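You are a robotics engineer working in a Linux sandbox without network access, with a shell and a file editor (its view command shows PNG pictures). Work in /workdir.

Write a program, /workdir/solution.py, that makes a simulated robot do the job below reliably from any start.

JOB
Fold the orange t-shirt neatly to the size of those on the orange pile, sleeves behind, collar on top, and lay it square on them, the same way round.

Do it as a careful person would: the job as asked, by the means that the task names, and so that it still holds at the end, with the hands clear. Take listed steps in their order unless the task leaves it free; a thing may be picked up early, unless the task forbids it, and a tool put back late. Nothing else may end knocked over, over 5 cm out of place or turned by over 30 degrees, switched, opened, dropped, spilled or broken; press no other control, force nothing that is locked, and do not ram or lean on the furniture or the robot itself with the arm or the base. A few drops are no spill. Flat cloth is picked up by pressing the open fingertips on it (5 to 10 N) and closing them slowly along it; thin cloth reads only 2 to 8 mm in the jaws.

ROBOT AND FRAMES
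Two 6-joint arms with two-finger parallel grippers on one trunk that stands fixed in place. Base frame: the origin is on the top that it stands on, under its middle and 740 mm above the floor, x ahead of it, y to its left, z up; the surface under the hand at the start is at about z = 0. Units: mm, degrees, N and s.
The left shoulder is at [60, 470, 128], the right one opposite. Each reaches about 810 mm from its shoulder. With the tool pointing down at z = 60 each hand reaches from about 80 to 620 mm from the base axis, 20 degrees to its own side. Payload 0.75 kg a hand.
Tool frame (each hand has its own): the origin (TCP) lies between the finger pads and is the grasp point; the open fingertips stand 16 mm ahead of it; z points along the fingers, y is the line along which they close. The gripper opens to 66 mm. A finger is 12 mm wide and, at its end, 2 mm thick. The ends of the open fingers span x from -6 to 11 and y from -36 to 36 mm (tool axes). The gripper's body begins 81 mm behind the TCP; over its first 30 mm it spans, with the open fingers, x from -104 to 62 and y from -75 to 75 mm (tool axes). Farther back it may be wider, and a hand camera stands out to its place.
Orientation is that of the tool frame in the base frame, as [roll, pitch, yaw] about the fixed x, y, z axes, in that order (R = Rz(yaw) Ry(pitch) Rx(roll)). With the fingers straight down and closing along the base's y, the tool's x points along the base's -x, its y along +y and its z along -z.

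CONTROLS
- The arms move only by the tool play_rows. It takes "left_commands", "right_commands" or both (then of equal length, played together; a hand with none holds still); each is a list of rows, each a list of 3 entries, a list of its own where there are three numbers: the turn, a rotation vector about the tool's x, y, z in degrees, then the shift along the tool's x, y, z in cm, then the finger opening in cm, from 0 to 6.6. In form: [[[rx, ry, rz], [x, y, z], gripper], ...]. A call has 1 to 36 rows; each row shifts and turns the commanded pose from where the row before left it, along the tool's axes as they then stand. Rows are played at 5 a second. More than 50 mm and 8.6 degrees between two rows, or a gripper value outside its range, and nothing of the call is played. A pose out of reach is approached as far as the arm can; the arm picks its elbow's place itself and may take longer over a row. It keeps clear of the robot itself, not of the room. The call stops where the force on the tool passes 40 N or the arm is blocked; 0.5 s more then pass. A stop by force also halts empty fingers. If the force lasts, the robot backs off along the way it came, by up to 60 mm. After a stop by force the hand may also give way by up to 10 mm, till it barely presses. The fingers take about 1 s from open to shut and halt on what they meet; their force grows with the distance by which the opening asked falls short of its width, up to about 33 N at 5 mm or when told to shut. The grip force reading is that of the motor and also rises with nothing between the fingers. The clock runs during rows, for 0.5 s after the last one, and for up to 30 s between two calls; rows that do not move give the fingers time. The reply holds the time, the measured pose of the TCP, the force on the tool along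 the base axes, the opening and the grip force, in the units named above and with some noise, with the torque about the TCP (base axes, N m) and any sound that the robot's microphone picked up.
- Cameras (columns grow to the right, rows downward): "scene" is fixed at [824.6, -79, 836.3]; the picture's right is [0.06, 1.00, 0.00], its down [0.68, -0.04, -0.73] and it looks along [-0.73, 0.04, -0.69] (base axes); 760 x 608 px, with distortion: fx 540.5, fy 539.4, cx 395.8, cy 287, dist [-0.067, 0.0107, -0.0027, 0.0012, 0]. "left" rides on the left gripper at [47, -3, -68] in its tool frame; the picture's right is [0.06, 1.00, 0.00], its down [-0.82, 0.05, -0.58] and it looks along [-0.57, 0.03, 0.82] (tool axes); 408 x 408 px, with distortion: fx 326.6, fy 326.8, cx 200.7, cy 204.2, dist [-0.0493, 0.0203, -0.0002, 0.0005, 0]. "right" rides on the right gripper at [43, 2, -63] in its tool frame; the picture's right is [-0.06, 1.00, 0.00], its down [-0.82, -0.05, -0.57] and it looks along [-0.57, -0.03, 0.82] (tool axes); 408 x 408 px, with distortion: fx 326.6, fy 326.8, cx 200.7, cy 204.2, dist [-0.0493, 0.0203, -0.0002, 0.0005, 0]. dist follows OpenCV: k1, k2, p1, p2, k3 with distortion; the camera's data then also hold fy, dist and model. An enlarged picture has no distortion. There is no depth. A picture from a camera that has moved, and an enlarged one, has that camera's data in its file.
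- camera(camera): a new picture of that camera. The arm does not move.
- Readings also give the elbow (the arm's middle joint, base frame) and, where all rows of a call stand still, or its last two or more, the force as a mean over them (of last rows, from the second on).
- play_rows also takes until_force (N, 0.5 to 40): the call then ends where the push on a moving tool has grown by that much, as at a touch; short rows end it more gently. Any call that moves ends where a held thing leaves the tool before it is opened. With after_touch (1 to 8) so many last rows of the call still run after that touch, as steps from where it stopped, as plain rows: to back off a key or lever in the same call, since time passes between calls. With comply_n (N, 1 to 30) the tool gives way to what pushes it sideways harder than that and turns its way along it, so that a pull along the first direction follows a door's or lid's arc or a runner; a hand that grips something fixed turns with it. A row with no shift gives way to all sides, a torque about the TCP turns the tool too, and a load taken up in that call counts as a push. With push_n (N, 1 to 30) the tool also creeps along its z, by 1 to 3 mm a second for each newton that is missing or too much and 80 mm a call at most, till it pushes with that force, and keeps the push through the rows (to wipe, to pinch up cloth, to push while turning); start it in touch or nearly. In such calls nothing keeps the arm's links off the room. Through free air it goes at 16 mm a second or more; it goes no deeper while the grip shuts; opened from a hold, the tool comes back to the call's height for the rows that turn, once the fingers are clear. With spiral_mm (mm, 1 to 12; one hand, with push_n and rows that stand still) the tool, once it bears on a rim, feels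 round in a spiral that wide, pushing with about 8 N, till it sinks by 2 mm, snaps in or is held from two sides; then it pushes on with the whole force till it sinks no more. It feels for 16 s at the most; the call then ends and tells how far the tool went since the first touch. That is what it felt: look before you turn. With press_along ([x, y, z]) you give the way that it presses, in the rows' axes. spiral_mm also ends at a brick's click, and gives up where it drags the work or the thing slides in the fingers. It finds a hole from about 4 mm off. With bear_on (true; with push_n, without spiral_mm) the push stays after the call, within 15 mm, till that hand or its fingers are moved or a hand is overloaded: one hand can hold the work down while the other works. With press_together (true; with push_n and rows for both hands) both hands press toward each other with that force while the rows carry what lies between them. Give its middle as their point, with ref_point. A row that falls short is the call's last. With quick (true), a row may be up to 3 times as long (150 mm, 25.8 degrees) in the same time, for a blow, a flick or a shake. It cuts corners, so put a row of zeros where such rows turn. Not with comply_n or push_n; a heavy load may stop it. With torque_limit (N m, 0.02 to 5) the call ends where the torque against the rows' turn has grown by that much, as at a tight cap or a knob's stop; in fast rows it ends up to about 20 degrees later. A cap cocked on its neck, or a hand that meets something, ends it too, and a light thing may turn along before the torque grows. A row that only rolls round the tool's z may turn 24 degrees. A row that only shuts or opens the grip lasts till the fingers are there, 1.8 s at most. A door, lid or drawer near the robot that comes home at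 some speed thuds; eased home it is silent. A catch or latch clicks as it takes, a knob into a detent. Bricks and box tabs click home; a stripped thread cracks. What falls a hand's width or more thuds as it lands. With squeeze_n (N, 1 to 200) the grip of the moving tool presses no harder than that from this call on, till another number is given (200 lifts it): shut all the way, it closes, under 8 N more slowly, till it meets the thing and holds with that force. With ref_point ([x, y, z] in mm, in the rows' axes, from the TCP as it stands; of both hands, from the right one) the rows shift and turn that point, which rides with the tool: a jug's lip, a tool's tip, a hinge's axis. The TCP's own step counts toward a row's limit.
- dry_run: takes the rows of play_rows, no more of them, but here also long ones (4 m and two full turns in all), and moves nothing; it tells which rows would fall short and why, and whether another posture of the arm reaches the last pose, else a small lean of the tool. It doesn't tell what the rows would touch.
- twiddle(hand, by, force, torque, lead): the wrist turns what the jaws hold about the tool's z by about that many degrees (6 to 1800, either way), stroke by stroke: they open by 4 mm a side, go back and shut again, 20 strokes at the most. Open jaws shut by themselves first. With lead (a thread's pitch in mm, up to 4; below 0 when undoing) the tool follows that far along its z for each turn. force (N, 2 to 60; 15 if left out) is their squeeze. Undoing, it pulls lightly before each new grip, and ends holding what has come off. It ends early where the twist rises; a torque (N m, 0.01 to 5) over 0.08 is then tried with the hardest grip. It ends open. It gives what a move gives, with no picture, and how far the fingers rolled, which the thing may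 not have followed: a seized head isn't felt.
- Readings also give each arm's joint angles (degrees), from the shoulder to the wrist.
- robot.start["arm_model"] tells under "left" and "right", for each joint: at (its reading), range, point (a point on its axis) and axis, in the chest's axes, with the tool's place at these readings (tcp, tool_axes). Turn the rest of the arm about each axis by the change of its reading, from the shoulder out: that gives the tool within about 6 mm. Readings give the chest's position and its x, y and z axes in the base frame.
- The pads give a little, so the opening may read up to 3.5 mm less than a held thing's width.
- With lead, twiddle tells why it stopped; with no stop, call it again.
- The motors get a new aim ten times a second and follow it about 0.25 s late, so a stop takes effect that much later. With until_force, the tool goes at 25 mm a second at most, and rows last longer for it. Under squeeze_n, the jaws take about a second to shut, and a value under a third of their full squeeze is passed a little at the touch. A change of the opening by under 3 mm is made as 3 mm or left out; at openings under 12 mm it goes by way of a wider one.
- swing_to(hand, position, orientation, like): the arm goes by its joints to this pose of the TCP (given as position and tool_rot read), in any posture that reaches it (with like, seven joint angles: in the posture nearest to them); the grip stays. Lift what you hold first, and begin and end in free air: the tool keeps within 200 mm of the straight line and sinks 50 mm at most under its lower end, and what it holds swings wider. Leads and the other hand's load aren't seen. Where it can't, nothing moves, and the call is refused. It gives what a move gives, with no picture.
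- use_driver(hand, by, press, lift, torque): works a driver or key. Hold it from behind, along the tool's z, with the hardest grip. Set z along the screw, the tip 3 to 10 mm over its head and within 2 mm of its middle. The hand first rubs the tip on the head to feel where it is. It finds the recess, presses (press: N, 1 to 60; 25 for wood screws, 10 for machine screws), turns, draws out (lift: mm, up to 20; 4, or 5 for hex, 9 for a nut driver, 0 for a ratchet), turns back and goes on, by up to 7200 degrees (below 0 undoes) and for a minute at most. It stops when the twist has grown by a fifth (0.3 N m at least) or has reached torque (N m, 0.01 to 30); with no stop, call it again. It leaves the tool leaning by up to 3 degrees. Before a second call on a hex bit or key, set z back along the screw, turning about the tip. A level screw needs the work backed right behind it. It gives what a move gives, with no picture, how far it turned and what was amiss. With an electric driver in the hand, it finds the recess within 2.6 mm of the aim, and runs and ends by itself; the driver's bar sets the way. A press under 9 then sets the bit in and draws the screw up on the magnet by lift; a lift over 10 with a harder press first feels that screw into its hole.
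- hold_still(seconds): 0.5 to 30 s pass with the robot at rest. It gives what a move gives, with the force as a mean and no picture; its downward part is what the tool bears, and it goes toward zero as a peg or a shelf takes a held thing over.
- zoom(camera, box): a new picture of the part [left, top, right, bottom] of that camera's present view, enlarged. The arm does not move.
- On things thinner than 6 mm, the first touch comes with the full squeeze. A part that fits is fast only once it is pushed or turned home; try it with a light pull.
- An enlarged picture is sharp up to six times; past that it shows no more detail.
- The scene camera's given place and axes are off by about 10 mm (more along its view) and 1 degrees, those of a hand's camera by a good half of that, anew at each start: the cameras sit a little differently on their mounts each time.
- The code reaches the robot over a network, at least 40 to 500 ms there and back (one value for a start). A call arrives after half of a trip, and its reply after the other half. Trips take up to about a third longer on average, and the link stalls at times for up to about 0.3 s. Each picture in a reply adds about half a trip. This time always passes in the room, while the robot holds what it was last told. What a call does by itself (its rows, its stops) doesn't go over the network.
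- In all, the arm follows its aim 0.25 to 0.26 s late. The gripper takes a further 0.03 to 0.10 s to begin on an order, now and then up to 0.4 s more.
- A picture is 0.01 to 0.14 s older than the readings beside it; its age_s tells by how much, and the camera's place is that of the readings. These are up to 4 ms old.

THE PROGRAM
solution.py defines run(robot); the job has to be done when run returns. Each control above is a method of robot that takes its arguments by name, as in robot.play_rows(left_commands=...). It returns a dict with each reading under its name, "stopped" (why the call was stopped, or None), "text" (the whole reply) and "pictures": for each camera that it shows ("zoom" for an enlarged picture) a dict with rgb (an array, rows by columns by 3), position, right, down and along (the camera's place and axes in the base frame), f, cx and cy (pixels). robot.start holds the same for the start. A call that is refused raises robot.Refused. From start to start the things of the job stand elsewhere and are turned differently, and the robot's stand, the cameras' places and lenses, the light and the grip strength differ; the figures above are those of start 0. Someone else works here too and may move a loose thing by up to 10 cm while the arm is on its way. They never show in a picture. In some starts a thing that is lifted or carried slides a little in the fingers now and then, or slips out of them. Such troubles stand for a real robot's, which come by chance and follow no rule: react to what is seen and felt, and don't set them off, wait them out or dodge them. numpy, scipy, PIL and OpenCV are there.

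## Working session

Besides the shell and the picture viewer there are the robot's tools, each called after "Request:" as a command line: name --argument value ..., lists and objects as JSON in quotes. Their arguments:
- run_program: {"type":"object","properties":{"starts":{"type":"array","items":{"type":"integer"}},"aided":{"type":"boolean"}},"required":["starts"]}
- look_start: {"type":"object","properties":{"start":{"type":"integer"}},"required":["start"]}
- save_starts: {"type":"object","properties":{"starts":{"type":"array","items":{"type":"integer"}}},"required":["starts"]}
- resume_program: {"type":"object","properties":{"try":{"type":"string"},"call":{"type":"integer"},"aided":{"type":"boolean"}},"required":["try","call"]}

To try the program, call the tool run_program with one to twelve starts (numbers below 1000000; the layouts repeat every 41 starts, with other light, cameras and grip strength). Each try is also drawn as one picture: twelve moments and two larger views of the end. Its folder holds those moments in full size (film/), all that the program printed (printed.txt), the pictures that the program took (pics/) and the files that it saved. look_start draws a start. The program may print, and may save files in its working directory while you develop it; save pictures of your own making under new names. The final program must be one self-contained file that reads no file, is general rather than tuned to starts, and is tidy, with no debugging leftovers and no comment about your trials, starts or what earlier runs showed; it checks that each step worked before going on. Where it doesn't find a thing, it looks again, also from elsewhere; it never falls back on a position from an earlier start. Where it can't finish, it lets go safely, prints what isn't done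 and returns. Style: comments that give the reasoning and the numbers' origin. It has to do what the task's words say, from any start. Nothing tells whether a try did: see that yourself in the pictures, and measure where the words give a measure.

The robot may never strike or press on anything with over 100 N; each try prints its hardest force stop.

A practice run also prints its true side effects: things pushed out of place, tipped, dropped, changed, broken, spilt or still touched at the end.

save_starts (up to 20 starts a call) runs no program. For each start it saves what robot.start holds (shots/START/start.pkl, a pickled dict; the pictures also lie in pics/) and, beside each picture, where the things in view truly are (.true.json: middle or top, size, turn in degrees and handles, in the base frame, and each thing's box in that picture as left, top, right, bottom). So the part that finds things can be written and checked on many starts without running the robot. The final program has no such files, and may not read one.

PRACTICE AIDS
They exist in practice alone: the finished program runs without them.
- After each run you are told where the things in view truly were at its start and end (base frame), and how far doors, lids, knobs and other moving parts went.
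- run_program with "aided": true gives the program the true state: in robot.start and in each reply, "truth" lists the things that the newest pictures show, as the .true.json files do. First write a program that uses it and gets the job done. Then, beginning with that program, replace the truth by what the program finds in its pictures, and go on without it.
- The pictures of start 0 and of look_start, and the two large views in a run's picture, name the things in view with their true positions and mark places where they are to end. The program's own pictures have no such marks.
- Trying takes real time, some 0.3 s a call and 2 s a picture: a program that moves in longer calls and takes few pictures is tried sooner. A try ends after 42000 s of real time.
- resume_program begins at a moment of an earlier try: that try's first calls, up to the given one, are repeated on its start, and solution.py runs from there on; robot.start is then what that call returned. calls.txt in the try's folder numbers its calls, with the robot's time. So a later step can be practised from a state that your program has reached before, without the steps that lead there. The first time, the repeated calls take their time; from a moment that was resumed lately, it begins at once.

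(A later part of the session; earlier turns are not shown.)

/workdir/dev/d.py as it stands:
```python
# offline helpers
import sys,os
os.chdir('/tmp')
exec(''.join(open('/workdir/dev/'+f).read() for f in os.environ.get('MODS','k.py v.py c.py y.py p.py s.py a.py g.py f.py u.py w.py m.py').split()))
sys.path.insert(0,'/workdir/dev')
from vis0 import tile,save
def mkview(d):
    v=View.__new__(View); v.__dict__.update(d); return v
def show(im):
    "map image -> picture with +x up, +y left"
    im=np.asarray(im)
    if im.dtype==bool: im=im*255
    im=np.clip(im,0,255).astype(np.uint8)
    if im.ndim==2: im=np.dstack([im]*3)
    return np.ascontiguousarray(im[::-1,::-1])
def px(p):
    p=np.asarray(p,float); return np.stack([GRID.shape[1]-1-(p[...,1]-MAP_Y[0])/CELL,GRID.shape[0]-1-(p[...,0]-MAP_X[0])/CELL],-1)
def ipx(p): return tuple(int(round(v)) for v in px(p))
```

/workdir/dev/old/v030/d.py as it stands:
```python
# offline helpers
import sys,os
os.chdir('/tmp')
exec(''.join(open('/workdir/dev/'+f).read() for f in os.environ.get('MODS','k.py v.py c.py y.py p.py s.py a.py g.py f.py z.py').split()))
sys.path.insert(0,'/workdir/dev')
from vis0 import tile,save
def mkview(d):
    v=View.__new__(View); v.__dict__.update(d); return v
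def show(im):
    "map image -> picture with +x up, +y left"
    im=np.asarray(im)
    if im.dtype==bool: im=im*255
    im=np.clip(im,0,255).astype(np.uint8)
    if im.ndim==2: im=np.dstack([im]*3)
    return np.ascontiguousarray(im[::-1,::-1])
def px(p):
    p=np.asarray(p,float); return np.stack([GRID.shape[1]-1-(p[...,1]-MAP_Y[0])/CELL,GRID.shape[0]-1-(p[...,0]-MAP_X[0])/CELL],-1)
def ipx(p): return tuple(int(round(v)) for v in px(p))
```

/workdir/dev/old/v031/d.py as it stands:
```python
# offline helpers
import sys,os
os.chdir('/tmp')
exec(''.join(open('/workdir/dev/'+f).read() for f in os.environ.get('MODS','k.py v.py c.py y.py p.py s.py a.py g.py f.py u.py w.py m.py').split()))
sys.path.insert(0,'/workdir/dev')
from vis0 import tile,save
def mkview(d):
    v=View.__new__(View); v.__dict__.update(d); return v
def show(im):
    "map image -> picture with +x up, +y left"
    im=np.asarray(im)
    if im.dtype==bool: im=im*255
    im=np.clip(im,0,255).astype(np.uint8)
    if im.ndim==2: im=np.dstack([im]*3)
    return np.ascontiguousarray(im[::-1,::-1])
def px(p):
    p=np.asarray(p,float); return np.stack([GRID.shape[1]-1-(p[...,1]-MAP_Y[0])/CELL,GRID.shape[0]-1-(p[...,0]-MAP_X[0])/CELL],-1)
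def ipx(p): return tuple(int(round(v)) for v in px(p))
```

```bash
cd /workdir/dev; cat k.py
```

```text
from contextlib import suppress
from functools import cache, partial
from itertools import product

import cv2
import numpy as np
from scipy import ndimage
from scipy.optimize import least_squares
from scipy.sparse import csr_matrix
from scipy.sparse.csgraph import dijkstra
from scipy.spatial.transform import Rotation
import pickle, time  #D
_log = open('log.txt', 'a')  #D
np.set_printoptions(precision=1, suppress=True, linewidth=200)  #D
def log(*a): print(*a, file=_log, flush=True)  #D
def dump(name, x): pickle.dump(x, open(name + '.pkl', 'wb'))  #D

# ---------------------------------------------------------------------------
# The arms
# ---------------------------------------------------------------------------

HANDS = ('left', 'right')
SIDE = {'left': 1, 'right': -1}
SHOULDER = {hand: np.array([60.0, 470.0 * SIDE[hand], 128.0]) for hand in HANDS}
# Link lengths, the upper arm's kink and the joint ranges, as in arm_model.
UPPER_ARM, FOREARM, HAND, KINK = 305.9, 300.0, 199.7, 11.2
# The ranges are cut by the 5 degrees that a reading may be off. The elbow stays bent and
# the wrist on one side of straight, so that the arm never passes a singular posture.
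JOINT_MIN = np.array([-170.0, -99.0, 24.0, -160.0, 14.0, -169.0])
JOINT_MAX = np.array([170.0, 67.0, 172.0, 160.0, 121.0, 169.0])
FINGERTIP = np.array([2.5, 0.0, 16.0])  # middle of the fingers' ends, tool frame
FULLY_OPEN = 66.0
# Balls (x, y, z, radius; tool frame) round the finger rail, the motor, the camera,
# the wrist, the fingers and their tips.
HAND_BALLS = np.array([[0, 55, -100, 28], [0, -55, -100, 28], [-72, 0, -100, 36], [42, 0, -82, 28],
                       [0, 0, -120, 42], [0, 0, -195, 45], [0, 0, -40, 30], [0, 0, 4, 24]], float)
ARM_BALL = 36.0
BALL_RADII = np.r_[HAND_BALLS[:, 3], np.full(5, ARM_BALL)]
ARM_GAP = 20.0            # the robot refuses to bring the two arms' balls nearer than about 15 mm
POLE_RADIUS = 28.0        # the trunk, a pole on the base axis
POLE_FOOT_RADIUS = 50.0
POLE_HEAD = (540.0, 95.0)  # above this height its head stands out this far
ARM_FOOT_RADIUS = 120.0
TABLE_HALF_WIDTH = 540.0  # the table reaches at least as far as the arms' feet
WALL_GAP = 80.0           # a wall may stand this little beyond its end
# From and to which y the arms may move; it grows on the pile's side.
FREE_Y = np.array([-1, 1]) * (TABLE_HALF_WIDTH + WALL_GAP)
ROW_MM, ROW_DEGREES = 48.0, 8.3  # just under what play_rows allows for a row


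def turn(axis, degrees):
    """Rotation matrices about the x (0), y (1) or z (2) axis."""
    angle = np.radians(np.asarray(degrees, float))
    i, j = (axis + 1) % 3, (axis + 2) % 3
    matrix = np.zeros(angle.shape + (3, 3))
    matrix[..., axis, axis] = 1
    matrix[..., i, i] = matrix[..., j, j] = np.cos(angle)
    matrix[..., j, i] = np.sin(angle)
    matrix[..., i, j] = -np.sin(angle)
    return matrix


def unit(vector):
    return vector / np.linalg.norm(vector, axis=-1, keepdims=True)


def heading(vector):
    return np.degrees(np.arctan2(vector[1], vector[0]))


def toward(degrees):
    return np.array([np.cos(np.radians(degrees)), np.sin(np.radians(degrees))])


def left_of(vector):
    return np.array([-vector[1], vector[0]])


def wrap(degrees):
    return (degrees + 180) % 360 - 180


def directions_of(degrees):
    return np.moveaxis(toward(degrees), 0, -1)


def distance(a, b):
    return np.linalg.norm(np.asarray(a, float) - b, axis=-1)


def forward(hand, q):
    """Elbow, wrist, TCP and tool axes for joint angles q (..., 6)."""
    waist = turn(2, q[..., 0])
    elbow = SHOULDER[hand] + UPPER_ARM * (waist @ turn(1, q[..., 1] + KINK))[..., 2]
    forearm = waist @ turn(1, q[..., 1] + q[..., 2])
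    wrist = elbow + FOREARM * forearm[..., 2]
    axes = forearm @ turn(2, q[..., 3]) @ turn(1, q[..., 4]) @ turn(2, q[..., 5])
    return elbow, wrist, wrist + HAND * axes[..., 2], axes


def inverse(hand, tcp, axes):
    """Joint angles for tool poses; out of reach they show a straight elbow."""
    wrist = tcp - HAND * axes[..., 2] - SHOULDER[hand]
    span = np.clip(np.linalg.norm(wrist, axis=-1), 20, UPPER_ARM + FOREARM - 1e-6)
    waist = np.degrees(np.arctan2(wrist[..., 1], wrist[..., 0]))
    upper = np.degrees(np.arctan2(np.hypot(wrist[..., 0], wrist[..., 1]), wrist[..., 2])
                       - np.arccos((UPPER_ARM**2 + span**2 - FOREARM**2) / (2 * UPPER_ARM * span)))
    bend = np.degrees(np.arccos((span**2 - UPPER_ARM**2 - FOREARM**2) / (2 * UPPER_ARM * FOREARM)))
    rest = np.swapaxes(turn(2, waist) @ turn(1, upper + bend), -1, -2) @ axes
    wrist_angles = np.degrees([np.arctan2(rest[..., 1, 2], rest[..., 0, 2]),
                               np.arccos(np.clip(rest[..., 2, 2], -1, 1)),
                               np.arctan2(rest[..., 2, 1], -rest[..., 2, 0])])
    return np.stack([waist, upper - KINK, bend + KINK, *wrist_angles], -1)


def fingertip(hand, q):
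    _, _, tcp, axes = forward(hand, q)
    return tcp + axes @ FINGERTIP


def balls(hand, q):
    """Centres (..., ball, 3) of the balls that stand for the hand and the forearm."""
    elbow, wrist, tcp, axes = forward(hand, q)
    on_hand = tcp[..., None, :] + HAND_BALLS[:, :3] @ np.swapaxes(axes, -1, -2)
    on_arm = elbow[..., None, :] + np.linspace(0, 0.8, 5)[:, None] * (wrist - elbow)[..., None, :]
    return np.concatenate([on_hand, on_arm], -2)


def allowed(hand, q, leeway=0.0):
    """Within the joint ranges and clear of the pole, the arm's foot, the table and the walls."""
    centres = balls(hand, q)
    x, y, z = np.moveaxis(centres, -1, 0)
    # By height, how far from the pole's axis and from its own the robot keeps an arm, as dry_run tells.
    pole = np.where(z + BALL_RADII > POLE_HEAD[0], POLE_HEAD[1] + 12, np.interp(z, [40, 100, 220], [72, 56, 42]))
    foot = np.interp(z, [200, 260], [125, 90])
    off_foot = np.hypot(x - SHOULDER[hand][0], y - SHOULDER[hand][1]) > foot + BALL_RADII - leeway
    return (((q >= JOINT_MIN) & (q <= JOINT_MAX)).all(-1)
            & (np.hypot(x, y) > pole + BALL_RADII - leeway / 2).all(-1)
            & ((y - BALL_RADII > FREE_Y[0] - leeway) & (y + BALL_RADII < FREE_Y[1] + leeway)).all(-1)
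            & off_foot[..., :len(HAND_BALLS)].all(-1)
            & (z > BALL_RADII + 6)[..., :len(HAND_BALLS) - 2].all(-1))


def reaches(hand, tips, axes, bend):
    """For many poses of the fingertips at once: whether the arm gets there with its elbow bent this much."""
    q = inverse(hand, tips - axes @ FINGERTIP, axes)
    good = ((q >= JOINT_MIN) & (q <= JOINT_MAX)).all(-1) & (q[..., 2] > bend)
    good[good] = allowed(hand, q[good])
    return good


def arm_gap(postures):
    """The least gap between the two arms, over one or many postures of each."""
    gaps = distance(balls('left', postures['left'])[..., :, None, :], balls('right', postures['right'])[..., None, :, :])
    return (gaps - BALL_RADII[:, None] - BALL_RADII).min()


def tool_axes(yaw, lean=0.0, tilt=0.0):
    """Fingers down, closing across the heading yaw; lean swings them toward that heading
    (the fingertips stay level), tilt to its left."""
    return turn(2, yaw) @ turn(0, tilt) @ turn(1, -np.asarray(lean, float)) @ np.diag([-1.0, 1.0, -1.0])


def posture(hand, tip, yaw, level=False, lean=0.0, tilt=0.0, before=None):
    """Joint angles that put the fingertips at tip, as near to the given lean and tilt as the
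    arm allows, or None. With level, the tilt is kept exactly. No joint swings far from the
    posture before, so that the hand goes round a straight wrist on one side."""
    def follows(q):
        return before is None or np.abs(q - before).max(-1) < 100

    axes = tool_axes(yaw, lean, tilt)
    q = inverse(hand, tip - axes @ FINGERTIP, axes)
    if q[2] > 42 and allowed(hand, q) and follows(q):
        return q
    leans, tilts = np.meshgrid(np.arange(-55.0, 56, 5) if level else np.arange(-80.0, 81, 5),
                               [0.0] if level else np.arange(-70.0, 71, 7))
    leans, tilts = leans.ravel(), tilts.ravel()
    axes = tool_axes(yaw, leans, tilt + tilts)
    q = inverse(hand, tip - axes @ FINGERTIP, axes)
    # A nearly straight elbow follows poorly, so some lean is the smaller evil.
    cost = (leans - lean)**2 + 2 * tilts**2 + 2 * np.maximum(42 - q[:, 2], 0)**2
    within = np.nonzero(((q >= JOINT_MIN) & (q <= JOINT_MAX)).all(1) & follows(q))[0]
    good = within[allowed(hand, q[within])]
    return q[good[np.argmin(cost[good])]] if len(good) else None


def shifted(hand, q, shift):
    """The posture with the hand shifted, but not turned."""
    _, _, tcp, axes = forward(hand, q)
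    return inverse(hand, tcp + shift, axes)


def between(q_from, q_to, count=12):
    return q_from + np.linspace(0, 1, count + 1)[1:, None] * (q_to - q_from)


class Blocked(Exception):
    """A move was stopped or fell short."""


class Arms:
    """Moves the arms by true joint angles: the readings plus the offsets from calibration."""

    def __init__(self, robot):
        self.robot = robot
        self.reply = robot.start
        self.offset = {hand: np.zeros(6) for hand in HANDS}
        self.commanded = {hand: self.read_pose(hand) for hand in HANDS}
        self.opening = {hand: min(FULLY_OPEN, robot.start[hand + '_width']) for hand in HANDS}
        self.holding = set()
        self.park = {hand: posture(hand, np.array([300.0, 420.0 * SIDE[hand], 270.0]), 0.0) for hand in HANDS}

    def read_pose(self, hand):
        return (np.array(self.reply[hand + '_position'], float),
                Rotation.from_euler('xyz', self.reply[hand + '_tool_rot'], degrees=True).as_matrix())

    def read_joints(self, hand):
        # The pose is read more finely than the joint angles are.
        return inverse(hand, *self.read_pose(hand))

    def joints(self, hand):
        return self.read_joints(hand) + self.offset[hand]

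    def aim(self, hand):
        return inverse(hand, *self.commanded[hand]) + self.offset[hand]

    def tip(self, hand):
        return fingertip(hand, self.joints(hand))

    def width(self, hand):
        return self.reply[hand + '_width']

    def play(self, steps):
        """steps: a list of (aims, opening, pace). aims gives some hands joint angles, opening
        is in mm for these hands (None keeps it) and pace is the longest shift of a row."""
        hands = [hand for hand in HANDS if any(hand in aims for aims, _, _ in steps)]
        now = {hand: self.aim(hand) for hand in hands}
        poses = {hand: [self.commanded[hand]] for hand in hands}
        openings = {hand: [] for hand in hands}
        for aims, opening, pace in steps:
            goal = {**now, **aims}
            count = 1
            while True:
                ahead = {hand: forward(hand, between(now[hand], goal[hand], count) - self.offset[hand])[2:] for hand in hands}
                excess = max(self._excess(*ahead[hand], *poses[hand][-1], min(pace, ROW_MM)) for hand in hands)
                if excess <= 1:
                    break
                if count > 200:
                    raise Blocked('the arm is not where its joints say')
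                count = int(np.ceil(count * excess))
            for hand in hands:
                if opening is not None and hand in aims:
                    self.opening[hand] = opening
                poses[hand] += zip(*ahead[hand])
                openings[hand] += [self.opening[hand]] * count
            now = goal
        total = len(openings[hands[0]])
        for first in range(0, total, 36):
            last = min(first + 36, total)
            rows = {hand + '_commands': [self._row(poses[hand][i], poses[hand][i + 1], openings[hand][i])
                                         for i in range(first, last)] for hand in hands}
            t0, c0 = time.time(), self.reply['clock']  #D
            try:
                self.reply = self.robot.play_rows(**rows)
            except self.robot.Refused as refusal:
                raise Blocked(str(refusal)) from refusal
            trouble = self.reply['stopped'] or next((key for key in self.reply if 'out of reach' in key), None)
            for hand in hands:
                self.commanded[hand] = self.read_pose(hand) if trouble else poses[hand][last]
            log('  play t=%.1f rows %d sim %.1f real %.0f' % (self.reply['clock'], last - first, self.reply['clock'] - c0, time.time() - t0), *['%s tip %s err %s F %s w %.1f/%.0f' % (h[0], self.tip(h), self.read_pose(h)[0] - poses[h][last][0], np.array(self.reply[h + '_force']), self.width(h), self.reply[h + '_finger_force']) for h in hands])  #D
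            if trouble:
                log('TROUBLE', trouble, self.reply.get(trouble))  #D
                raise Blocked(trouble)

    @staticmethod
    def _excess(tcp, axes, tcp_before, axes_before, mm):
        """How many times as long as allowed the longest of the rows through these poses is."""
        shifts = distance(tcp, np.vstack([tcp_before, tcp[:-1]]))
        turns = Rotation.from_matrix(np.swapaxes(np.vstack([axes_before[None], axes[:-1]]), 1, 2) @ axes).magnitude()
        return max(shifts.max() / mm, np.degrees(turns.max()) / ROW_DEGREES)

    @staticmethod
    def _row(before, after, opening):
        turned = Rotation.from_matrix(before[1].T @ after[1]).as_rotvec(degrees=True)
        shift = before[1].T @ (after[0] - before[0])
        return [turned.tolist(), (shift / 10).tolist(), float(opening) / 10]

    def keeps_apart(self, postures):
        """Whether these postures keep the arms clear of each other, or at least no nearer than now."""
        now = {hand: self.aim(hand) for hand in HANDS}
        return arm_gap({**now, **postures}) > min(ARM_GAP, arm_gap(now) - 2)

    def route(self, hand, goal, floor=130.0):
        """Postures that lead the empty hand to goal, high over the table, or None."""
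        start = self.aim(hand)
        ends = fingertip(hand, np.array([start, goal]))
        raised = [np.r_[q[0], -12, 75, q[3:]] for q in (start, goal)]
        lifted_first = start - [0, 10, 0, 0, 0, 0]
        for stops in ([goal], [lifted_first, goal], [raised[1], goal], [*raised, goal], [self.park[hand], goal],
                      [raised[0], self.park[hand], raised[1], goal]):
            path = np.vstack([between(a, b) for a, b in zip([start] + stops, stops)])[1:]
            tips = fingertip(hand, path)
            # From a low end the fingertips climb to the floor at 1 in 3 or steeper.
            lowest = np.minimum((ends[:, 2] + distance(tips[:, None, :2], ends[:, :2]) / 3).min(1) - 12, floor)
            if allowed(hand, path, leeway=12).all() and self.keeps_apart({hand: path}) and (tips[:, 2] > lowest).all():
                return stops
        return None

    def travel(self, hand, goal, opening=FULLY_OPEN):
        stops = self.route(hand, goal)
        if stops is None:
            return False
        if np.abs(goal - self.aim(hand)).max() > 0.5 or opening != self.opening[hand]:
            self.play([({hand: q}, opening, ROW_MM) for q in stops])
        return True

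    def go_park(self, *hands):
        """Parks these hands, or both. Whichever has a free way goes first; where none has, each
        goes as far as the robot lets it."""
        waiting = list(hands or HANDS)
        for free_way in (True, True, False, True, True, False):
            for hand in list(waiting):
                with suppress(Blocked):
                    if not free_way:
                        self.play([({hand: self.aim(hand) - [0, 10, 0, 0, 0, 0]}, FULLY_OPEN, ROW_MM),
                                   ({hand: self.park[hand]}, FULLY_OPEN, ROW_MM)])
                    if self.travel(hand, self.park[hand]):
                        waiting.remove(hand)
```

```bash
cd /workdir/dev; cat a.py
```

```text
# ---------------------------------------------------------------------------
# Taking hold of cloth and carrying it
# ---------------------------------------------------------------------------

HOVER_Z = 85.0     # fingertips clear a heap
AIM_Z = 28.0       # here the lag of the soft joints is read and made up for
PRESS_Z = -3.0     # the cloth is met at 3 mm and the arm gives about 1 mm a newton: 5 to 10 N
PRESS_SLIDE = 5.0  # under that push the soft joints let the fingertips slide this far outward
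FELT_MOST = 11.0   # the table is felt up to 7 mm higher than reckoned
LANDING_PACE = 16.0  # mm a row, for the last step down to the table
EMPTY = 1.0        # shut jaws read 0, and 2 to 8 mm with cloth


def solve_path(hand, way, skew, flip, level, give, hover_z):
    """(strain, postures) that hover over the way's first row and go through all its rows, or None.
    The jaws are alike both ways round; flip -1 is the way round opposite to the rows' heading."""
    path, strains = [], []
    for *point, yaw, lean, tilt in [[*way[0, :2], way[0, 2] + hover_z, *way[0, 3:]], *way]:
        wish = (yaw + skew + 90 * (1 - flip), flip * lean, flip * tilt)
        # Giving way to stay near the last posture is safe only where that has a bound.
        before = path[-1] if path and give < 90 else None
        q = posture(hand, np.array(point), wish[0], level or len(path) < 2, *wish[1:], before)
        if q is None or (path and np.abs(q - path[-1]).max() > 110):
            return None
        strains.append(1 - forward(hand, q)[3][:, 2] @ tool_axes(*wish)[:, 2])
        if path and strains[-1] > 1 - np.cos(np.radians(give)):
            return None
        path.append(q)
    path = np.array(path)
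    if not allowed(hand, np.vstack([between(a, b, 4) for a, b in zip(path, path[1:])]), leeway=5).all():
        return None
    return 3 * strains[1] + strains[-1] + np.mean(strains) + np.abs(path[:, 5]).max() / 1500 + abs(skew) / 100, path


def touches(hand, path, box, postures=slice(None), parts=slice(None)):
    """Whether these parts of the arm come within 5 mm of a box on the table, in these postures of the path."""
    centres = balls(hand, path[postures])[..., parts, :]
    beyond = np.concatenate([np.abs(box.local(centres[..., :2])) - (box.length / 2, box.width / 2),
                             centres[..., 2:] - box.top], -1)
    return (distance(np.maximum(beyond, 0), 0) < BALL_RADII[parts] + 5).any()


class Carry:
    """One grip with one or both hands, and the way that the fingertips go from there."""

    def __init__(self, ways, opening=44.0, pace=ROW_MM, skews=(0, 25, -25), level=False, give=180.0, hover_z=HOVER_Z,
                 boxes=()):
        """ways: for each hand rows of x, y, z, the heading of the ridge in its jaws, lean and tilt.
        skews: by how much the ridge may be turned where the arm could not reach otherwise.
        level: the tilt is kept all the way. give: by how many degrees the fingers may point otherwise.
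        boxes: things to keep clear of, each as the arguments of touches after the postures."""
        self.ways = {hand: np.pad(way, ((0, 0), (0, 6 - way.shape[1]))) for hand, way in ways.items()}
        self.opening, self.pace = opening, pace
        self.footprint = None  # points round where the cloth will lie
        self.paths, self.strain = {}, np.inf
        choices = []
        for hand, way in self.ways.items():
            found = []
            for skew in skews:
                if min((strain for strain, _ in found), default=1) > 0.6 or (len(ways) == 2 and len(skews) > 3):
                    found += filter(None, (solve_path(hand, way, skew, flip, level, give, hover_z) for flip in (1, -1)))
            found = [(strain, path) for strain, path in found if not any(touches(hand, path, *box) for box in boxes)]
            if not found:
                return
            choices.append(found)
        for chosen in sorted(product(*choices), key=lambda chosen: sum(strain for strain, _ in chosen)):
            paths = {hand: path for hand, (_, path) in zip(ways, chosen)}
            if len(ways) == 1 or arm_gap(paths) > ARM_GAP:
                self.paths, self.strain = paths, sum(strain for strain, _ in chosen)
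                return

    @property
    def possible(self):
        return np.isfinite(self.strain)

    def postures(self, number):
        """Number 0 hovers, number 1 is at the first row."""
        return {hand: path[number] for hand, path in self.paths.items()}

    def __len__(self):
        return 1 + len(next(iter(self.ways.values())))


def easiest(carries):
    return min((carry for carry in carries if carry and carry.possible), key=lambda carry: carry.strain, default=None)


def first_possible(costs, build, traits, tries=30):
    """The cheapest candidate that the arms can carry out. Those whose traits are less than 1
    from a failed one's would likely fail too, and so move down the list."""
    ranks = costs.copy()
    for _ in range(tries):
        number = np.argmin(ranks)
        if np.isinf(ranks[number]):
            break
        carry = build(number)
        if carry and carry.possible:
            carry.strain += costs[number] / 30
            return carry
        ranks[distance(traits, traits[number]) < 1] += 8
        ranks[number] = np.inf
    return None


def pinch_strain(hand, points, yaws):
    """For many points at once: by how much the hand must lean to pinch there; inf where it cannot."""
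    leans = np.arange(-45.0, 46, 15)
    strain = np.full(len(points), np.inf)
    for flip in (0, 180):
        axes = tool_axes(np.asarray(yaws, float)[..., None] + flip, leans)
        good = reaches(hand, lifted(points, 0.0)[:, None], axes, 36)
        strain = np.minimum(strain, np.where(good, 3 - 3 * np.cos(np.radians(leans)), np.inf).min(1))
    return strain


def smooth(corners, spacing=70.0):
    """Rows along a polyline, no more than spacing mm and 45 degrees of heading apart."""
    corners = np.array(corners, float)
    rows = [corners[0]]
    for a, b in zip(corners, corners[1:]):
        count = max(1, distance(a[:3], b[:3]) / spacing, np.abs(a - b)[3:4].sum() / 45)
        rows += list(between(a, b, int(np.ceil(count))))
    return np.array(rows)


def hover(arms, carry):
    hands = list(carry.paths)
    for hand in HANDS:
        if hand not in hands:
            arms.go_park(hand)
    for order in (hands, hands[::-1], hands):
        if all(arms.travel(hand, carry.paths[hand][0], carry.opening) for hand in order):
            return
        arms.go_park()
    raise Blocked('no way to the cloth')


def check_grip(arms, hands):
    if min(arms.width(hand) for hand in hands) < EMPTY:
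        raise Blocked('no cloth in the fingers')


def shut(arms, postures):
    arms.play([(postures, 0.0, ROW_MM)])
    arms.holding = set(postures)
    check_grip(arms, postures)


def press_z(hand, q):
    """The arm is the stiffer the nearer to its foot it presses."""
    return np.interp(distance(fingertip(hand, q)[:2], SHOULDER[hand][:2]), [230, 420], [0, PRESS_Z])


def pinch(arms, carry):
    hover(arms, carry)
    down = carry.postures(1)
    over = {hand: shifted(hand, q, [0, 0, AIM_Z]) for hand, q in down.items()}
    arms.play([(over, None, 30)])
    pressed = {}
    for hand, q in down.items():
        lag = np.clip(fingertip(hand, over[hand]) - arms.tip(hand), -10, 10)
        inward = unit(SHOULDER[hand][:2] - arms.tip(hand)[:2])
        pressed[hand] = shifted(hand, q, lag + [*PRESS_SLIDE * inward, press_z(hand, q)])
    arms.play([(pressed, None, 14)])
    shut(arms, pressed)
    log('pinched', [(h, arms.tip(h), fingertip(h, down[h]), arms.width(h)) for h in down])  #D


def follow(arms, carry, first=2, last=None):
    heights = np.min([way[:, 2] for way in carry.ways.values()], 0)
    arms.play([(carry.postures(number), None, carry.pace if heights[number - 1] > 16 else LANDING_PACE)
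               for number in range(first, last or len(carry))])
    check_grip(arms, carry.paths)


def feel_table(arms, postures):
    """Sets the fingertips down where they should just meet the table, and tells how much higher they do."""
    over = {hand: shifted(hand, q, [0, 0, 22]) for hand, q in postures.items()}
    arms.play([(over, None, 20)])
    lags = {hand: np.clip(fingertip(hand, q) - arms.tip(hand), -10, 10) for hand, q in over.items()}
    arms.play([({hand: shifted(hand, q, lags[hand] + [0, 0, press_z(hand, q) + 1]) for hand, q in postures.items()}, None, 10)])
    felt = {hand: (arms.tip(hand) - fingertip(hand, q))[2] for hand, q in postures.items()}
    log('  felt', felt)  #D
    if max(felt.values()) > FELT_MOST:
        raise Blocked('the fingertips came down on something')
    return felt


def glide(arms, stretches, rises, pace, most=(np.inf, np.inf)):
    """Follows lists of postures, each hand higher by its rise. After each list the soft joints' lag
    is read and made up for. most: how far a hand may lag and ride up. Returns the last aims."""
    lags = {hand: np.array([0, 0, 2.0]) for hand in rises}
    for stretch in stretches:
        aims = [{hand: shifted(hand, q, lags[hand] + [0, 0, rises[hand]]) for hand, q in postures.items()}
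                for postures in stretch]
        arms.play([(postures, None, pace) for postures in aims])
        for hand, q in stretch[-1].items():
            short = fingertip(hand, q) + [0, 0, rises[hand]] - arms.tip(hand)
            if np.hypot(*short[:2]) > most[0] or -short[2] > most[1]:
                raise Blocked('the fingertips are held up')
            lags[hand] += np.array([0.5, 0.5, 0.8]) * np.clip(short, -8, 8)
    return aims[-1]


def let_go(arms, hands, opening, outs=None):
    """Opens a little, so as not to shove the cloth, draws the fingers out of it and rises.
    outs: each hand's way out; along its fingers if not given."""
    def next_step(postures, choices):
        postures = dict(postures)
        for hand, q in postures.items():
            postures[hand] = next((choice for choice in choices(hand, q) if allowed(hand, choice, 10)
                                   and arms.keeps_apart({**postures, hand: choice})), q)
        return postures

    def ways_out(hand, q):
        out = outs[hand] if outs else np.array([0, 0, 4]) - 26 * forward(hand, q)[3][:, 2]
        return [shifted(hand, q, part * out) for part in (1, 0.6)]

    def ways_up(hand, q):
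        # Where the arm is too short to rise straight, it swings up from the shoulder.
        return [shifted(hand, q, [0, 0, 65]), q - [0, 7, 0, 0, 0, 0], shifted(hand, q, [0, 0, 30])]

    here = {hand: arms.aim(hand) for hand in hands}
    free = next_step(here, ways_out)
    arms.holding = set()
    with suppress(Blocked):
        arms.play([(here, opening, ROW_MM)])
    with suppress(Blocked):
        arms.play([(free, None, 18), (next_step(free, ways_up), None, 30)])


def pinch_and_carry(arms, carry):
    pinch(arms, carry)
    follow(arms, carry)
    let_go(arms, list(carry.paths), carry.opening - 16)


def release(arms, hands, opening):
    """Lets go; cloth that a stopped move has left hanging is lowered first."""
    for hand in sorted(arms.holding):
        tip, lowered = arms.tip(hand), None
        if tip[2] > 130 and arms.width(hand) > EMPTY:
            lowered = posture(hand, np.r_[tip[:2], 100.0], heading(-forward(hand, arms.aim(hand))[3][:, 0]))
        if lowered is not None and len(arms.route(hand, lowered, floor=60.0) or ()) == 1:
            with suppress(Blocked):
                arms.play([({hand: lowered}, None, 30)])
    let_go(arms, hands, opening)


# ---------------------------------------------------------------------------
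# Where there is room
# ---------------------------------------------------------------------------

TO_ROBOT = np.minimum(distance(GRID, 0) - POLE_FOOT_RADIUS,
                      np.min([distance(GRID, SHOULDER[hand][:2]) for hand in HANDS], 0) - ARM_FOOT_RADIUS)
EDGE_GAP = 10.0  # cloth that ends this far from the table's edge leaves a fingertip room to stand


class Room:
    """The free part of the table."""

    def __init__(self, pile, far_edge):
        x, y = GRID[..., 0], GRID[..., 1]
        self.pile, self.far_edge = pile, far_edge
        self.to_ends = np.minimum.reduce([x + 70, y - FREE_Y[0] - WALL_GAP, FREE_Y[1] - WALL_GAP - y])
        self.to_edge = np.minimum(far_edge - x, self.to_ends)
        self.to_things = np.minimum(signed_distance(polygon_mask(pile.corners())) - 8, TO_ROBOT)
        self.clearance = np.minimum(self.to_things, self.to_edge)

    def can_pinch(self, point):
        """Whether both open fingertips find the table there."""
        return point[0] < self.far_edge - 16

    def crowding(self, points, margin=25.0):
        """How much points (..., n, 2) lack of their margin to anything."""
        return (np.maximum(margin - map_value(self.clearance, points), 0)**2).mean(-1)**0.5


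def placings(step=30.0, angle_step=15.0):
    """A grid of places and headings on the table: the places, the headings and their unit vectors."""
    x, y, angle = (part.ravel() for part in np.meshgrid(
        np.arange(30.0, 620, step), np.arange(-420.0, 421, step), np.arange(0.0, 360, angle_step)))
    return np.c_[x, y], angle, directions_of(angle)


def placed(shape, places, directions):
    """A shape (n, 2) at each of the places, its x along each of the directions."""
    lefts = directions[..., ::-1] * (-1, 1)
    return places[..., None, :] + shape[..., :1] * directions[..., None, :] + shape[..., 1:] * lefts[..., None, :]


def stretch(hand, points, easy=570.0):
    """How far points lie beyond where the hand reaches with its fingers about down."""
    far = distance(points, SHOULDER[hand][:2])
    return np.maximum(far - easy, 0) + np.maximum(230 - far, 0)
```

```bash
cd /workdir/dev; cat f.py u.py
```

```text
# ---------------------------------------------------------------------------
# Folding
# ---------------------------------------------------------------------------

SLEEVE_X = 318.0  # where along the pattern the sleeves are pinched
HEM_BITE = 24.0   # and how far from the hem the sides are; farther in, the corner flops back
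# The side folds taper toward the hem. That gives the flaps there enough cloth to stay down,
# and makes up for the width that the cross fold squeezes out of them.
HEM_TAPER = 3.0
SIDE_INSET = 4.0   # the side folds lie this far inside the pile's half width, since the strip bulges at the shoulders
STICKS_OUT = 32.0  # a smaller flap does not stay down when it is turned over
SIDE_LOOP, CROSS_LOOP = 33.0, 14.0  # cloth that the round of a fold and the pinched ridge take up
SHOULDER_X, SHOULDER_Y = 422.0, 73.0  # the shoulder's edge, where the cross fold usually grips it
# A sleeve that is not pinched with its shoulder swings open. Its flap begins some 25 mm below the
# shoulder's edge at 20 mm from the strip's side, and ever lower farther in.
FROM_SIDE, CROSS_BITE, CROSS_OPENING = 20.0, 46.0, 52.0
SHOULDER_SLOPE = (NECK_SIDE[0] - SHOULDER_SEAM[0]) / (SHOULDER_SEAM[1] - NECK_SIDE[1])
COLLAR_EXTRA = 20.0                 # the collar's tips stand out beyond the shoulders
FOLD_X = 310.0                      # any nearer, and the hands could not lay the collar down beside the pole
# The arcs of the folds: part of the way, height as a part of the flap's length, part of the last tilt.
# A side goes over high, so that it hangs and does not shove the shirt.
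SIDE_ARC = ((0, 0.3, 0), (0.2, 0.7, 0), (0.5, 0.87, 0.3), (0.8, 0.62, 0.7), (1.04, 0.2, 1), (1, 0, 1))
# The collar's half is let down hanging straight. If it leaned over, the sleeves would swing open under it.
CROSS_ARC = ((0.25, 0.52, 0), (0.5, 0.95, 0.2), (0.65, 0.7, 0.3), (0.8, 0.42, 0.5), (0.93, 0.17, 1), (1.02, 0.08, 1), (1, 0, 1))
# Drawing the strip in: by how much it comes, reckoned for a hanging chain, if its hem's grips go to this x and z.
DRAW_IN, DRAW_Y = np.array([[30, 68, 30], [50, 60, 70], [88, 46, 120], [122, 34, 160]], float), 69.0


def fold_place(room):
    """Where both hands reach all of the flat shirt: straight ahead, hem near, the collar on the table."""
    return Lie(np.clip(room.far_edge - NECK_SIDE[0] - 6, 85, 122) + PATTERN_MIDDLE[0], 0.0, 0.0)


def edge_at(mask, start, direction):
    """How far from start the mask ends along direction."""
    steps = np.arange(0.0, 320)
    return steps[map_value(mask, start + steps[:, None] * direction) > 0.5].max(initial=0)


def side_edges(lie, mask, side, stations):
    """How far the shirt reaches to one side of its middle line at these x of the pattern."""
    return np.array([edge_at(mask, lie.unfolded(np.array([x, 0.0])), side * left_of(lie.up)) for x in stations])


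def tracked(lie, mask, open_sides, far_edge):
    """The pattern's place from the parts of the outline that no fold has changed."""
    points = outline(mask)
    collar_shows = lie.unfolded(NECK)[0] < far_edge
    numbers = before = np.r_[lie.origin, lie.angle]
    for tolerance in (12, 5, 3):
        x, y = Lie(*numbers).on_pattern(points).T
        use = (x > 370) & (np.abs(y) < 72) & collar_shows
        for side in open_sides:
            use |= (x > 45) & (x < 225) & (side * y > 0)
        if use.sum() < 30:
            break

        def misfit(n):
            # Where the collar or the sides are missing, the hem is taken to have stayed in what they would tell.
            hem_moved = Lie(*before).on_pattern(Lie(*n).unfolded(np.zeros(2)))
            return np.r_[Lie(*n).outline_distance(points[use]), np.repeat(hem_moved, [20 * (not collar_shows), 20 * (not open_sides)])]
        numbers = least_squares(misfit, numbers, loss='cauchy', f_scale=tolerance, x_scale=(1, 1, 0.3)).x
    return Lie(*numbers)


def along_strip(lie, mask):
    """The Lie moved onto the middle line of the strip that the side folds have left."""
    stations = np.arange(40.0, 400, 20)
    left, right = (side_edges(lie, mask, side, stations) for side in (1, -1))
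    whole = left + right > 135
    if whole.sum() < 5:
        return lie
    slope, offset = np.polyfit(stations[whole] - PATTERN_MIDDLE[0], (left - right)[whole] / 2, 1)
    return Lie(*(lie.origin + offset * left_of(lie.up)), lie.angle + np.degrees(np.arctan(slope)))


def shoulder_edges(lie, mask):
    """The points of the pattern at which the strip ends, on the lines of the cross fold's two grips."""
    edges = []
    for side in (1, -1):
        y = side * np.clip(np.median(side_edges(lie, mask, side, [360, 375, 390])) - FROM_SIDE, 58, 92)
        edges.append([200 + edge_at(mask, lie.unfolded(np.array([200.0, side * min(abs(y), SHOULDER_Y)])), lie.up)
                      - SHOULDER_SLOPE * max(abs(y) - SHOULDER_Y, 0), y])
    return np.array(edges)


def fold_way(edge, goal, inward, bite, opening, arc, land, last_tilt):
    """The way that turns the cloth's edge over from edge to goal. The inner finger bites this far
    in from the edge and the outer one stands on the table, so little cloth is gathered.
    The fingers end at the height land, pointing back at the fold, as the cloth runs."""
    start, end = edge + bite * inward, goal - bite * inward
    free = distance(start, end) / 2 + 5
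    rows = [[*(start - opening / 2 * inward), 0, 0]]
    rows += [[*(start + part * (end - start)), land + height * free, swing * last_tilt] for part, height, swing in arc]
    return np.array([[x, y, z, heading(inward) - 90, 0, tilt] for x, y, z, tilt in rows])


def side_way(lie, side, x, reach, goal, last_tilt):
    """The way for the edge at x of the pattern, from reach to goal beside the middle line."""
    edge, landing = lie.unfolded(np.array([[x, side * reach], [x, side * goal]]))
    return fold_way(edge, landing, -side * left_of(lie.up), 25.0, 36.0, SIDE_ARC, 14.0, last_tilt)


def plan_side_fold(lie, side, grips, pile):
    """One or both hands turn a side over. grips: (x, reach, goal) for each, the hem's first."""
    options = []
    for tilt in (-50.0, -25.0, 0.0):
        ways = [side_way(lie, side, *grip, tilt if grip[0] > 150 else -45.0) for grip in grips]
        # The far hand comes across to the hem, which it only reaches with its jaws askew.
        options += [Carry(dict(zip(hands, ways)), 36.0, 22.0, (0, 25, -25, 45, -45), boxes=[(pile,)])
                    for hands in (HANDS, HANDS[::-1])]
        for carry in options[-2:]:
            carry.strain += (50 + tilt) / 500
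    return easiest(options)


def cross_fold_x(length):
    """Where on the pattern to fold across, for the collar's half to come out this long."""
    return NECK_SIDE[0] - length - COLLAR_EXTRA - CROSS_LOOP


def tow_for(lie, length):
    """By how much the strip has to be drawn away from the robot before it is folded across."""
    return max(FOLD_X - lie.unfolded(np.array([cross_fold_x(length), 0.0]))[0], 0) * lie.up


def side_by_side(ways, opening, pace, pile):
    """The Carry for two ways across the strip. The hands are wider than the grips are apart,
    so their fingers lean toward each other. A lean that had to change on the way would twist the cloth."""
    for way, opposite in zip(ways, ways[::-1]):
        way[:, 4] = np.sign(toward(way[0, 3]) @ (opposite - way)[0, :2])
    for give, skews, leans in ((9.0, (0,), (30, 38, 46)), (16.0, (0,), (38, 46, 54)), (30.0, (0, 20, -20), (38, 46))):
        for lean, hands in product(leans, (HANDS, HANDS[::-1])):
            carry = Carry({hand: way * [1, 1, 1, 1, lean, 1] for hand, way in zip(hands, ways)},
                          opening, pace, skews, give=give, boxes=[(pile,)])
            if carry.possible:
                return carry
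    return None


def plan_draw_in(lie, mask, by, pile):
    """Both hands draw the strip this far toward the robot by its hem. The pole is in the way,
    so the hem goes up along it, and is let down again with the slack in a wave."""
    x, z = (np.interp(by, DRAW_IN[:, 0], column) for column in DRAW_IN.T[1:])
    ways = []
    for side in (1, -1):
        inside = lie.unfolded(np.array([100.0, side * DRAW_Y]))
        grip = inside - (edge_at(mask, inside, -lie.up) - HEM_GRIP[0]) * lie.up
        rows = [[*grip, 0], [*grip, 24], [x, side * DRAW_Y, z], [DRAW_IN[0, 1], side * DRAW_Y, DRAW_IN[0, 2]]]
        ways.append(np.array([[*row, lie.angle + 90, 0, 0] for row in rows]))
    return side_by_side(ways, HEM_OPENING, 18.0, pile)


def plan_cross_fold(lie, edges, pile):
    """Both hands turn the shoulders, which end at these points of the pattern, over onto the hem."""
    fold, tow = cross_fold_x(pile.length), tow_for(lie, pile.length)
    ways = []
    for x, y in edges:
        edge, goal = lie.unfolded(np.array([[x, y], [2 * fold + CROSS_LOOP - x, np.clip(y, -SHOULDER_Y - 3, SHOULDER_Y + 3)]]))
        way = fold_way(edge + tow, goal + tow, -lie.up, CROSS_BITE, CROSS_OPENING, CROSS_ARC, 22.0, -40.0)
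        way = np.vstack([way[0], way])
        # The inner finger stands on four layers, so the jaws tilt for the outer one to reach the table.
        way[0] += [*-tow, 0, 0, 0, 5]
        # The pinch itself draws the cloth on by a third of the opening, which the tow need not.
        way[1, :3] += [*(-CROSS_OPENING / 3 * lie.up), 20]
        ways.append(way)
    return side_by_side(ways, CROSS_OPENING, 30.0, pile)


def folded_at(lie, pile):
    """Where the folded shirt will lie."""
    middle = lie.unfolded(np.array([cross_fold_x(pile.length) - pile.length / 2, 0.0])) + tow_for(lie, pile.length)
    return Stack(middle, -lie.up, pile.width, pile.length, FOLDED_TOP)


# ---------------------------------------------------------------------------
# Sliding the pile
# ---------------------------------------------------------------------------
# The pile may lie where the shirt has to be spread, or where only one arm reaches. So it is slid
# aside, or within reach of both, and back to its place in the end. Pushed by two open fingertips
# it moves like a car: straight on or in a bend, but hardly sideways.

PUSH_Z = 1.5         # any higher, and the fingertips would slip in between the shirts
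PUSH_RUN = 32.0      # they come down this far behind the pile
PUSH_LEANS = (16.0, 24.0, 32.0)  # the least lean keeps the tips down best; more keeps the hand off the top shirt
SPIN_RADIUS = 105.0  # how far from its middle the pile bears on the table, on average
HOPELESS = 36.0      # in pushes, the cost of a pose that leads nowhere
# A lattice of poses: x, y and heading.
LATTICE_FROM, LATTICE_STEP, LATTICE_SHAPE = np.array([-120.0, -700.0, 0.0]), np.array([20.0, 20.0, 10.0]), (42, 71, 36)
LATTICE = LATTICE_FROM + LATTICE_STEP * np.moveaxis(np.indices(LATTICE_SHAPE), 0, -1)


def lattice_cells(poses):
    cells = np.rint((poses - LATTICE_FROM) / LATTICE_STEP).astype(np.int32)
    return np.ravel_multi_index(tuple(np.moveaxis(cells, -1, 0)), LATTICE_SHAPE, mode=('clip', 'clip', 'wrap'))


def lattice_value(values, poses):
    cells = np.moveaxis((poses - LATTICE_FROM) / LATTICE_STEP, -1, 0)
    return ndimage.map_coordinates(values.reshape(LATTICE_SHAPE), cells, order=1, mode='grid-wrap')


def composed(poses, local):
    """Poses (..., n, 3) given in the axes of other poses (..., 3), in the table's axes."""
    return np.concatenate([placed(local[..., :2], poses[..., :2], directions_of(poses[..., 2])),
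                           poses[..., None, 2:] + local[..., 2:]], -1)


@cache
def push_reach(hand):
    """Whether the hand can push, at each pose of the lattice."""
    axes = [tool_axes(LATTICE[0, 0, :, 2] + 90 * (1 - flip), flip * lean) for flip in (1, -1) for lean in PUSH_LEANS[::2]]
    return np.any([reaches(hand, lifted(LATTICE[..., :2], PUSH_Z), each, 36) for each in axes], 0).ravel()


class Pushes:
    """A set of pushes on the pile's four sides, in its own axes."""

    def __init__(self, pile, lengths, swings, slants, count):
        """swings: how far it turns. slants: its course off the side's normal; at more than
        about 10 degrees the fingertips would slip along the cloth."""
        face, length, swing, slant = (part.reshape(-1, 1) for part in np.meshgrid([0, 90, 180, 270], lengths, swings, slants))
        depth, breadth = np.where(face % 180 == 0, [[[pile.length]], [[pile.width]]], [[[pile.width]], [[pile.length]]]) / 2
        # To turn the pile, the force has to pass its middle on the outside of the bend.
        aside = -SPIN_RADIUS**2 * np.radians(swing) / length - depth * np.tan(np.radians(slant))
        most = breadth - FULLY_OPEN / 2 - 18
        parts = np.r_[0, np.linspace(0, 1, count)]
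        chords = length * parts * np.sinc(swing * parts / 360)
        ways = np.dstack([chords[..., None] * directions_of(face + slant + swing * parts / 2), swing * parts])
        contacts = np.dstack(np.broadcast_arrays(-depth - PUSH_RUN * (np.arange(count + 1) == 0), np.clip(aside, -most, most), 0))
        fingers = composed(ways + face[..., None] * (0, 0, 1), contacts[:, :, None])[:, :, 0]
        good = (np.abs(aside) < most + 15)[:, 0]
        self.ways, self.fingers = ways[good, 2:], fingers[good]
        self.costs = (1 + length / 600 + (slant / 10)**2 + 0.3 * (aside / 70)**2)[good, 0]
        # A long push misses by about a step of the lattice.
        self.doubts = np.minimum(length / 300 + np.abs(swing) / 120, 1)[good, 0]


class Haul:
    """How many pushes it takes from every pose of the pile to a goal, misses included."""

    def __init__(self, room, pile, shirt, goal_costs):
        """shirt: a box to keep clear of, or None. goal_costs rates poses; inf where they are no goal."""
        self.shirt, self.goal_costs, self.visited = shirt, goal_costs, []
        to_shirt = signed_distance(polygon_mask(shirt.corners())) if shirt else np.full(TO_ROBOT.shape, 999.0)
        # On a short table the pile may stand out over the far edge a little.
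        to_far = room.far_edge - GRID[..., 0]
        clearance = np.minimum.reduce([TO_ROBOT, room.to_ends + 15, to_far + np.clip(590 - room.far_edge, 0, 85)])
        gaps = np.ravel([map_value(clearance, placed(pile.rim(), part[..., :2], directions_of(part[..., 2]))).min(-1)
                         for part in LATTICE])
        if shirt:
            gaps = np.minimum(gaps, pile.gaps(LATTICE, shirt).ravel() - 8)
        on_table = (room.far_edge - LATTICE[..., 0] > 55).ravel()
        self.risks = np.where((gaps > -16) & on_table, (np.maximum(25 - gaps, 0) / 22)**2, np.inf)
        free = map_value(np.minimum.reduce([TO_ROBOT - 25, room.to_ends + 15, to_far - 15, to_shirt - 25]), LATTICE[..., :2]) > 0
        self.pushable = [free.ravel() & push_reach(hand) for hand in HANDS]

        pushes = Pushes(pile, [20, 40, 70, 110, 160, 220], [0, 10, -10, 20, -20, 40, -40, 60, -60], [0], 5)
        states = np.nonzero(np.isfinite(self.risks))[0]
        poses = LATTICE.reshape(-1, 3)
        moves = []
        for chunk in np.array_split(states, 1 + len(states) // 200):
            costs, ends = self._outcomes(poses[chunk], pushes)
            moves.append((chunk, np.float32(costs), np.int32(lattice_cells(ends))))
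        goals = goal_costs(poses[states])
        self.further, values = np.full((2, len(self.risks)), HOPELESS, np.float32)
        for _ in range(24):
            values[states] = np.minimum(goals, self.further[states])
            self.blurred = ndimage.gaussian_filter(values.reshape(LATTICE_SHAPE), (0.8, 0.8, 0.5), mode='wrap').ravel()
            at_risk = self.blurred - values
            for chunk, costs, ends in moves:
                self.further[chunk] = (costs + values[ends] + pushes.doubts * at_risk[ends]).min(1, initial=HOPELESS)

    def _outcomes(self, poses, pushes):
        """For each of the poses and each push: its cost, and the pose after it."""
        ways = composed(poses[:, None], pushes.ways)
        fingers = lattice_cells(composed(poses[:, None], pushes.fingers))
        possible = np.any([pushable[fingers].all(-1) for pushable in self.pushable], 0)
        return np.where(possible, pushes.costs + self.risks[lattice_cells(ways)].max(-1), np.inf), ways[:, :, -1]

    def remaining(self, poses):
        return lattice_value(self.blurred, poses)

    def next_push(self, pile):
        """The Carry of the best push from here, with the pose that it should lead to; or None."""
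        pushes = Pushes(pile, np.arange(16.0, 235, 12), np.arange(-60.0, 61, 4), [0, 5, -5], 11)
        (costs,), (ends,) = self._outcomes(pile.pose[None], pushes)
        # The lattice may promise more than the arms can do; they must not go to and fro for that.
        self.visited.append(pile.pose)
        again = sum((distance(ends[:, :2], pose[:2]) < 35) & (np.abs(wrap(ends[:, 2] - pose[2])) < 10) for pose in self.visited)
        values = np.minimum(self.goal_costs(ends), lattice_value(self.further, ends) + 1.5 * again)
        totals = costs + values + pushes.doubts * np.maximum(self.remaining(ends) - values, 0)

        def build(n):
            poses = composed(pile.pose, pushes.fingers[n])
            # The fingers are to touch the pile, the rest of the hand is not.
            boxes = [(pile, 2, slice(len(HAND_BALLS) - 2))] + [(self.shirt,)] * bool(self.shirt)
            for lean in PUSH_LEANS:
                way = np.c_[lifted(poses[:, :2], 0.0), poses[:, 2], np.full(len(poses), lean)]
                if carry := easiest(Carry({hand: way}, FULLY_OPEN, 20.0, (0,), level=True, give=9.0, hover_z=125.0, boxes=boxes)
                                    for hand in HANDS):
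                    carry.leads_to = ends[n]
                    log('  push to', ends[n], 'total %.1f' % totals[n], 'lean', lean)  #D
                    return carry
            return None

        traits = pushes.fingers[:, (0, -1)].reshape(-1, 6) / 25
        return first_possible(np.where(totals < HOPELESS - 6, 8 * totals, np.inf), build, traits, tries=60)


def push(arms, carry):
    (hand, path), = carry.paths.items()
    hover(arms, carry)
    felt = feel_table(arms, carry.postures(1))
    count = np.clip(distance(*carry.ways[hand][[2, -1], :2]) // 45, 1, 5)
    stretches = [[1, 2], *np.array_split(np.arange(3, len(path)), int(count))]
    glide(arms, [[carry.postures(number) for number in stretch] for stretch in stretches],
          {hand: felt[hand] + PUSH_Z}, carry.pace, most=(32, 9))
    let_go(arms, [hand], FULLY_OPEN, {hand: np.r_[-24 * toward(carry.ways[hand][-1, 3]), 12]})
```

```bash
cd /workdir/dev; cat t38.py; cat ed.py; cat t16.py; ls /workdir; ls /workdir/runs 2>/dev/null | tail -30
```

```text
import os
os.environ['MODS']='k.py v.py c.py y.py p.py s.py a.py g.py f.py u.py w.py m.py'
exec(open('/workdir/dev/d.py').read())
FREE_Y[:]=[-620,650]
P=Stack(np.array([399.4,321.4]),toward(151.7),181,226,78.)
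for top in (42.,78.):
  P.top=top
  for lean in (8,16,24,32):
    pts=[P.point(np.array([s,0.])) for s in (-113-32,-113,-60,-10)]
    way=np.array([[*p,0,151.7,lean,0] for p in pts])
    for flip in (1,-1):
        r=solve_path('left',way,0,flip,True,9.,125.)
        qs=[]
        for p in [lifted(pts[0],125.)]+[lifted(p,0.) for p in pts]:
            ax=tool_axes(151.7+90*(1-flip),flip*lean); q=inverse('left',p-ax@FINGERTIP,ax); qs.append((q.round(),bool(allowed('left',q))))
        print(top,lean,flip,r and (round(r[0],2),touches('left',r[1],P,2,slice(6))),qs[0],qs[1],qs[-1])
def sub(f,a,b,n=1):
    s=open(f).read(); assert s.count(a)>=1,(f,a); open(f,'w').write(s.replace(a,b) if n==0 else s.replace(a,b,n))
def span(f,a,b,new):
    s=open(f).read(); i=s.index(a); j=s.index(b,i) if b else len(s); open(f,'w').write(s[:i]+new+s[j:])
# offline pile logistics on all layouts, with push errors
import os,json
os.environ['MODS']='k.py v.py c.py y.py p.py s.py a.py g.py f.py u.py w.py m.py'
exec(open('/workdir/dev/d.py').read())
exec(open('/workdir/dev/layouts.py').read())
from multiprocessing import Pool
FX=.39 if len(sys.argv)>7 or len(sys.argv)==1 else .75
def one(s):
    global push
    push_reach.cache_clear(); FREE_Y[:]=[-620,620]; rng=np.random.default_rng(s)
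    class F: start=pickle.load(open(f'/workdir/shots/{s}/start.pkl','rb'))
    job=Job.__new__(Job); job.arms=Arms(F); job.home=None; job.far_edge=EDGES[s]
    x,y,a=PILES[s]; job.set_pile(Stack(np.array([x,y],float),toward(a+90.),184,226,42.)); job.home=job.pile
    T=json.load(open(f'/workdir/shots/{s}/pics/000_scene.true.json'))['things']
    heap=[t for t in T if 'neck' in t][0]; job.mask=grown(hull_of(np.array(heap['corners'])[:,:2]),12); heapmask=job.mask
    im=np.full(GRID.shape[:2]+(3,),255,np.uint8); im[TO_ROBOT<0]=0; im[job.room.to_edge<0]=200; im[job.mask]=(255,200,150); im=show(im)
    trail=[]; col=[(0,160,0)]
    def fake_push(arms,c):
        (h,w),=c.ways.items(); cv2.polylines(im,[np.int32(px(w[:,:2]))],False,col[0],3); trail.append(h[0])
    push=fake_push
    def measure(e):
        d=distance(e.centre,job.pile.centre)
        job.set_pile(e.at(e.pose+rng.normal(size=3)*np.array([1,1,.3])*(3+d*.05)*(d>0)))
        cv2.polylines(im,[np.int32(px(job.pile.corners()))],True,col[0],1)
    job.measure_pile=measure; t=time.time()
    cv2.polylines(im,[np.int32(px(job.pile.corners()))],True,(0,0,0),3)
    job.make_room(); trail.append('|')
    job.mask=hull_of(np.array([[200,-330],[200,200],[350,200],[350,-330]])*[1,np.sign(y)]); job.make_room(); trail.append('|')
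    st=folded_at(fold_place(job.room),job.pile); st.top=36; st.length=233; job.mask=polygon_mask(st.corners())
    cv2.polylines(im,[np.int32(px(st.corners()))],True,(255,120,0),2); col[0]=(0,0,255)
    planned=lambda pile: pile.gaps(pile.pose,st)>12 and plan_transfer(st,job.mask,pile)
    ok=job.slide_pile(planned, partial(job.haul_to, st), 14); trail.append('|' if ok else 'X')
    stop=np.r_[job.pile.pose,job.pile.gaps(job.pile.pose,st)].round()
    job.mask=None; job.pile=job.pile.at(job.pile.pose); job.pile.top=78; col[0]=(255,0,0)
    try: job.return_pile()
    except GiveUp: trail.append('X')
    txt='%d %s'%(s,''.join(trail)); import resource; print(txt,stop,resource.getrusage(0).ru_maxrss//1024,'MB','%.0fs'%(time.time()-t),flush=True)
    im=cv2.resize(im[40:460,20:700],None,fx=FX,fy=FX,interpolation=cv2.INTER_AREA); cv2.putText(im,txt,(3,12),0,.45,(200,0,200),1)
    return im
save('/tmp/a.png',tile(Pool(2).map(one,[int(a) for a in sys.argv[1:]] or list(PILES),1),6 if FX<.5 else 3))
__pycache__
dev
pics
runs
shots
solution.py
start0
038_start33
038_start34
038_start36
038_start38
038_start39
039_start41
039_start42
039_start43
039_start44
039_start45
039_start46
039_start47
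039_start48
039_start49
039_start55
039_start63
039_start71
041_start47
042_start104
042_start112
042_start52
042_start58
042_start62
042_start66
042_start74
042_start78
042_start82
042_start84
042_start88
042_start90
```

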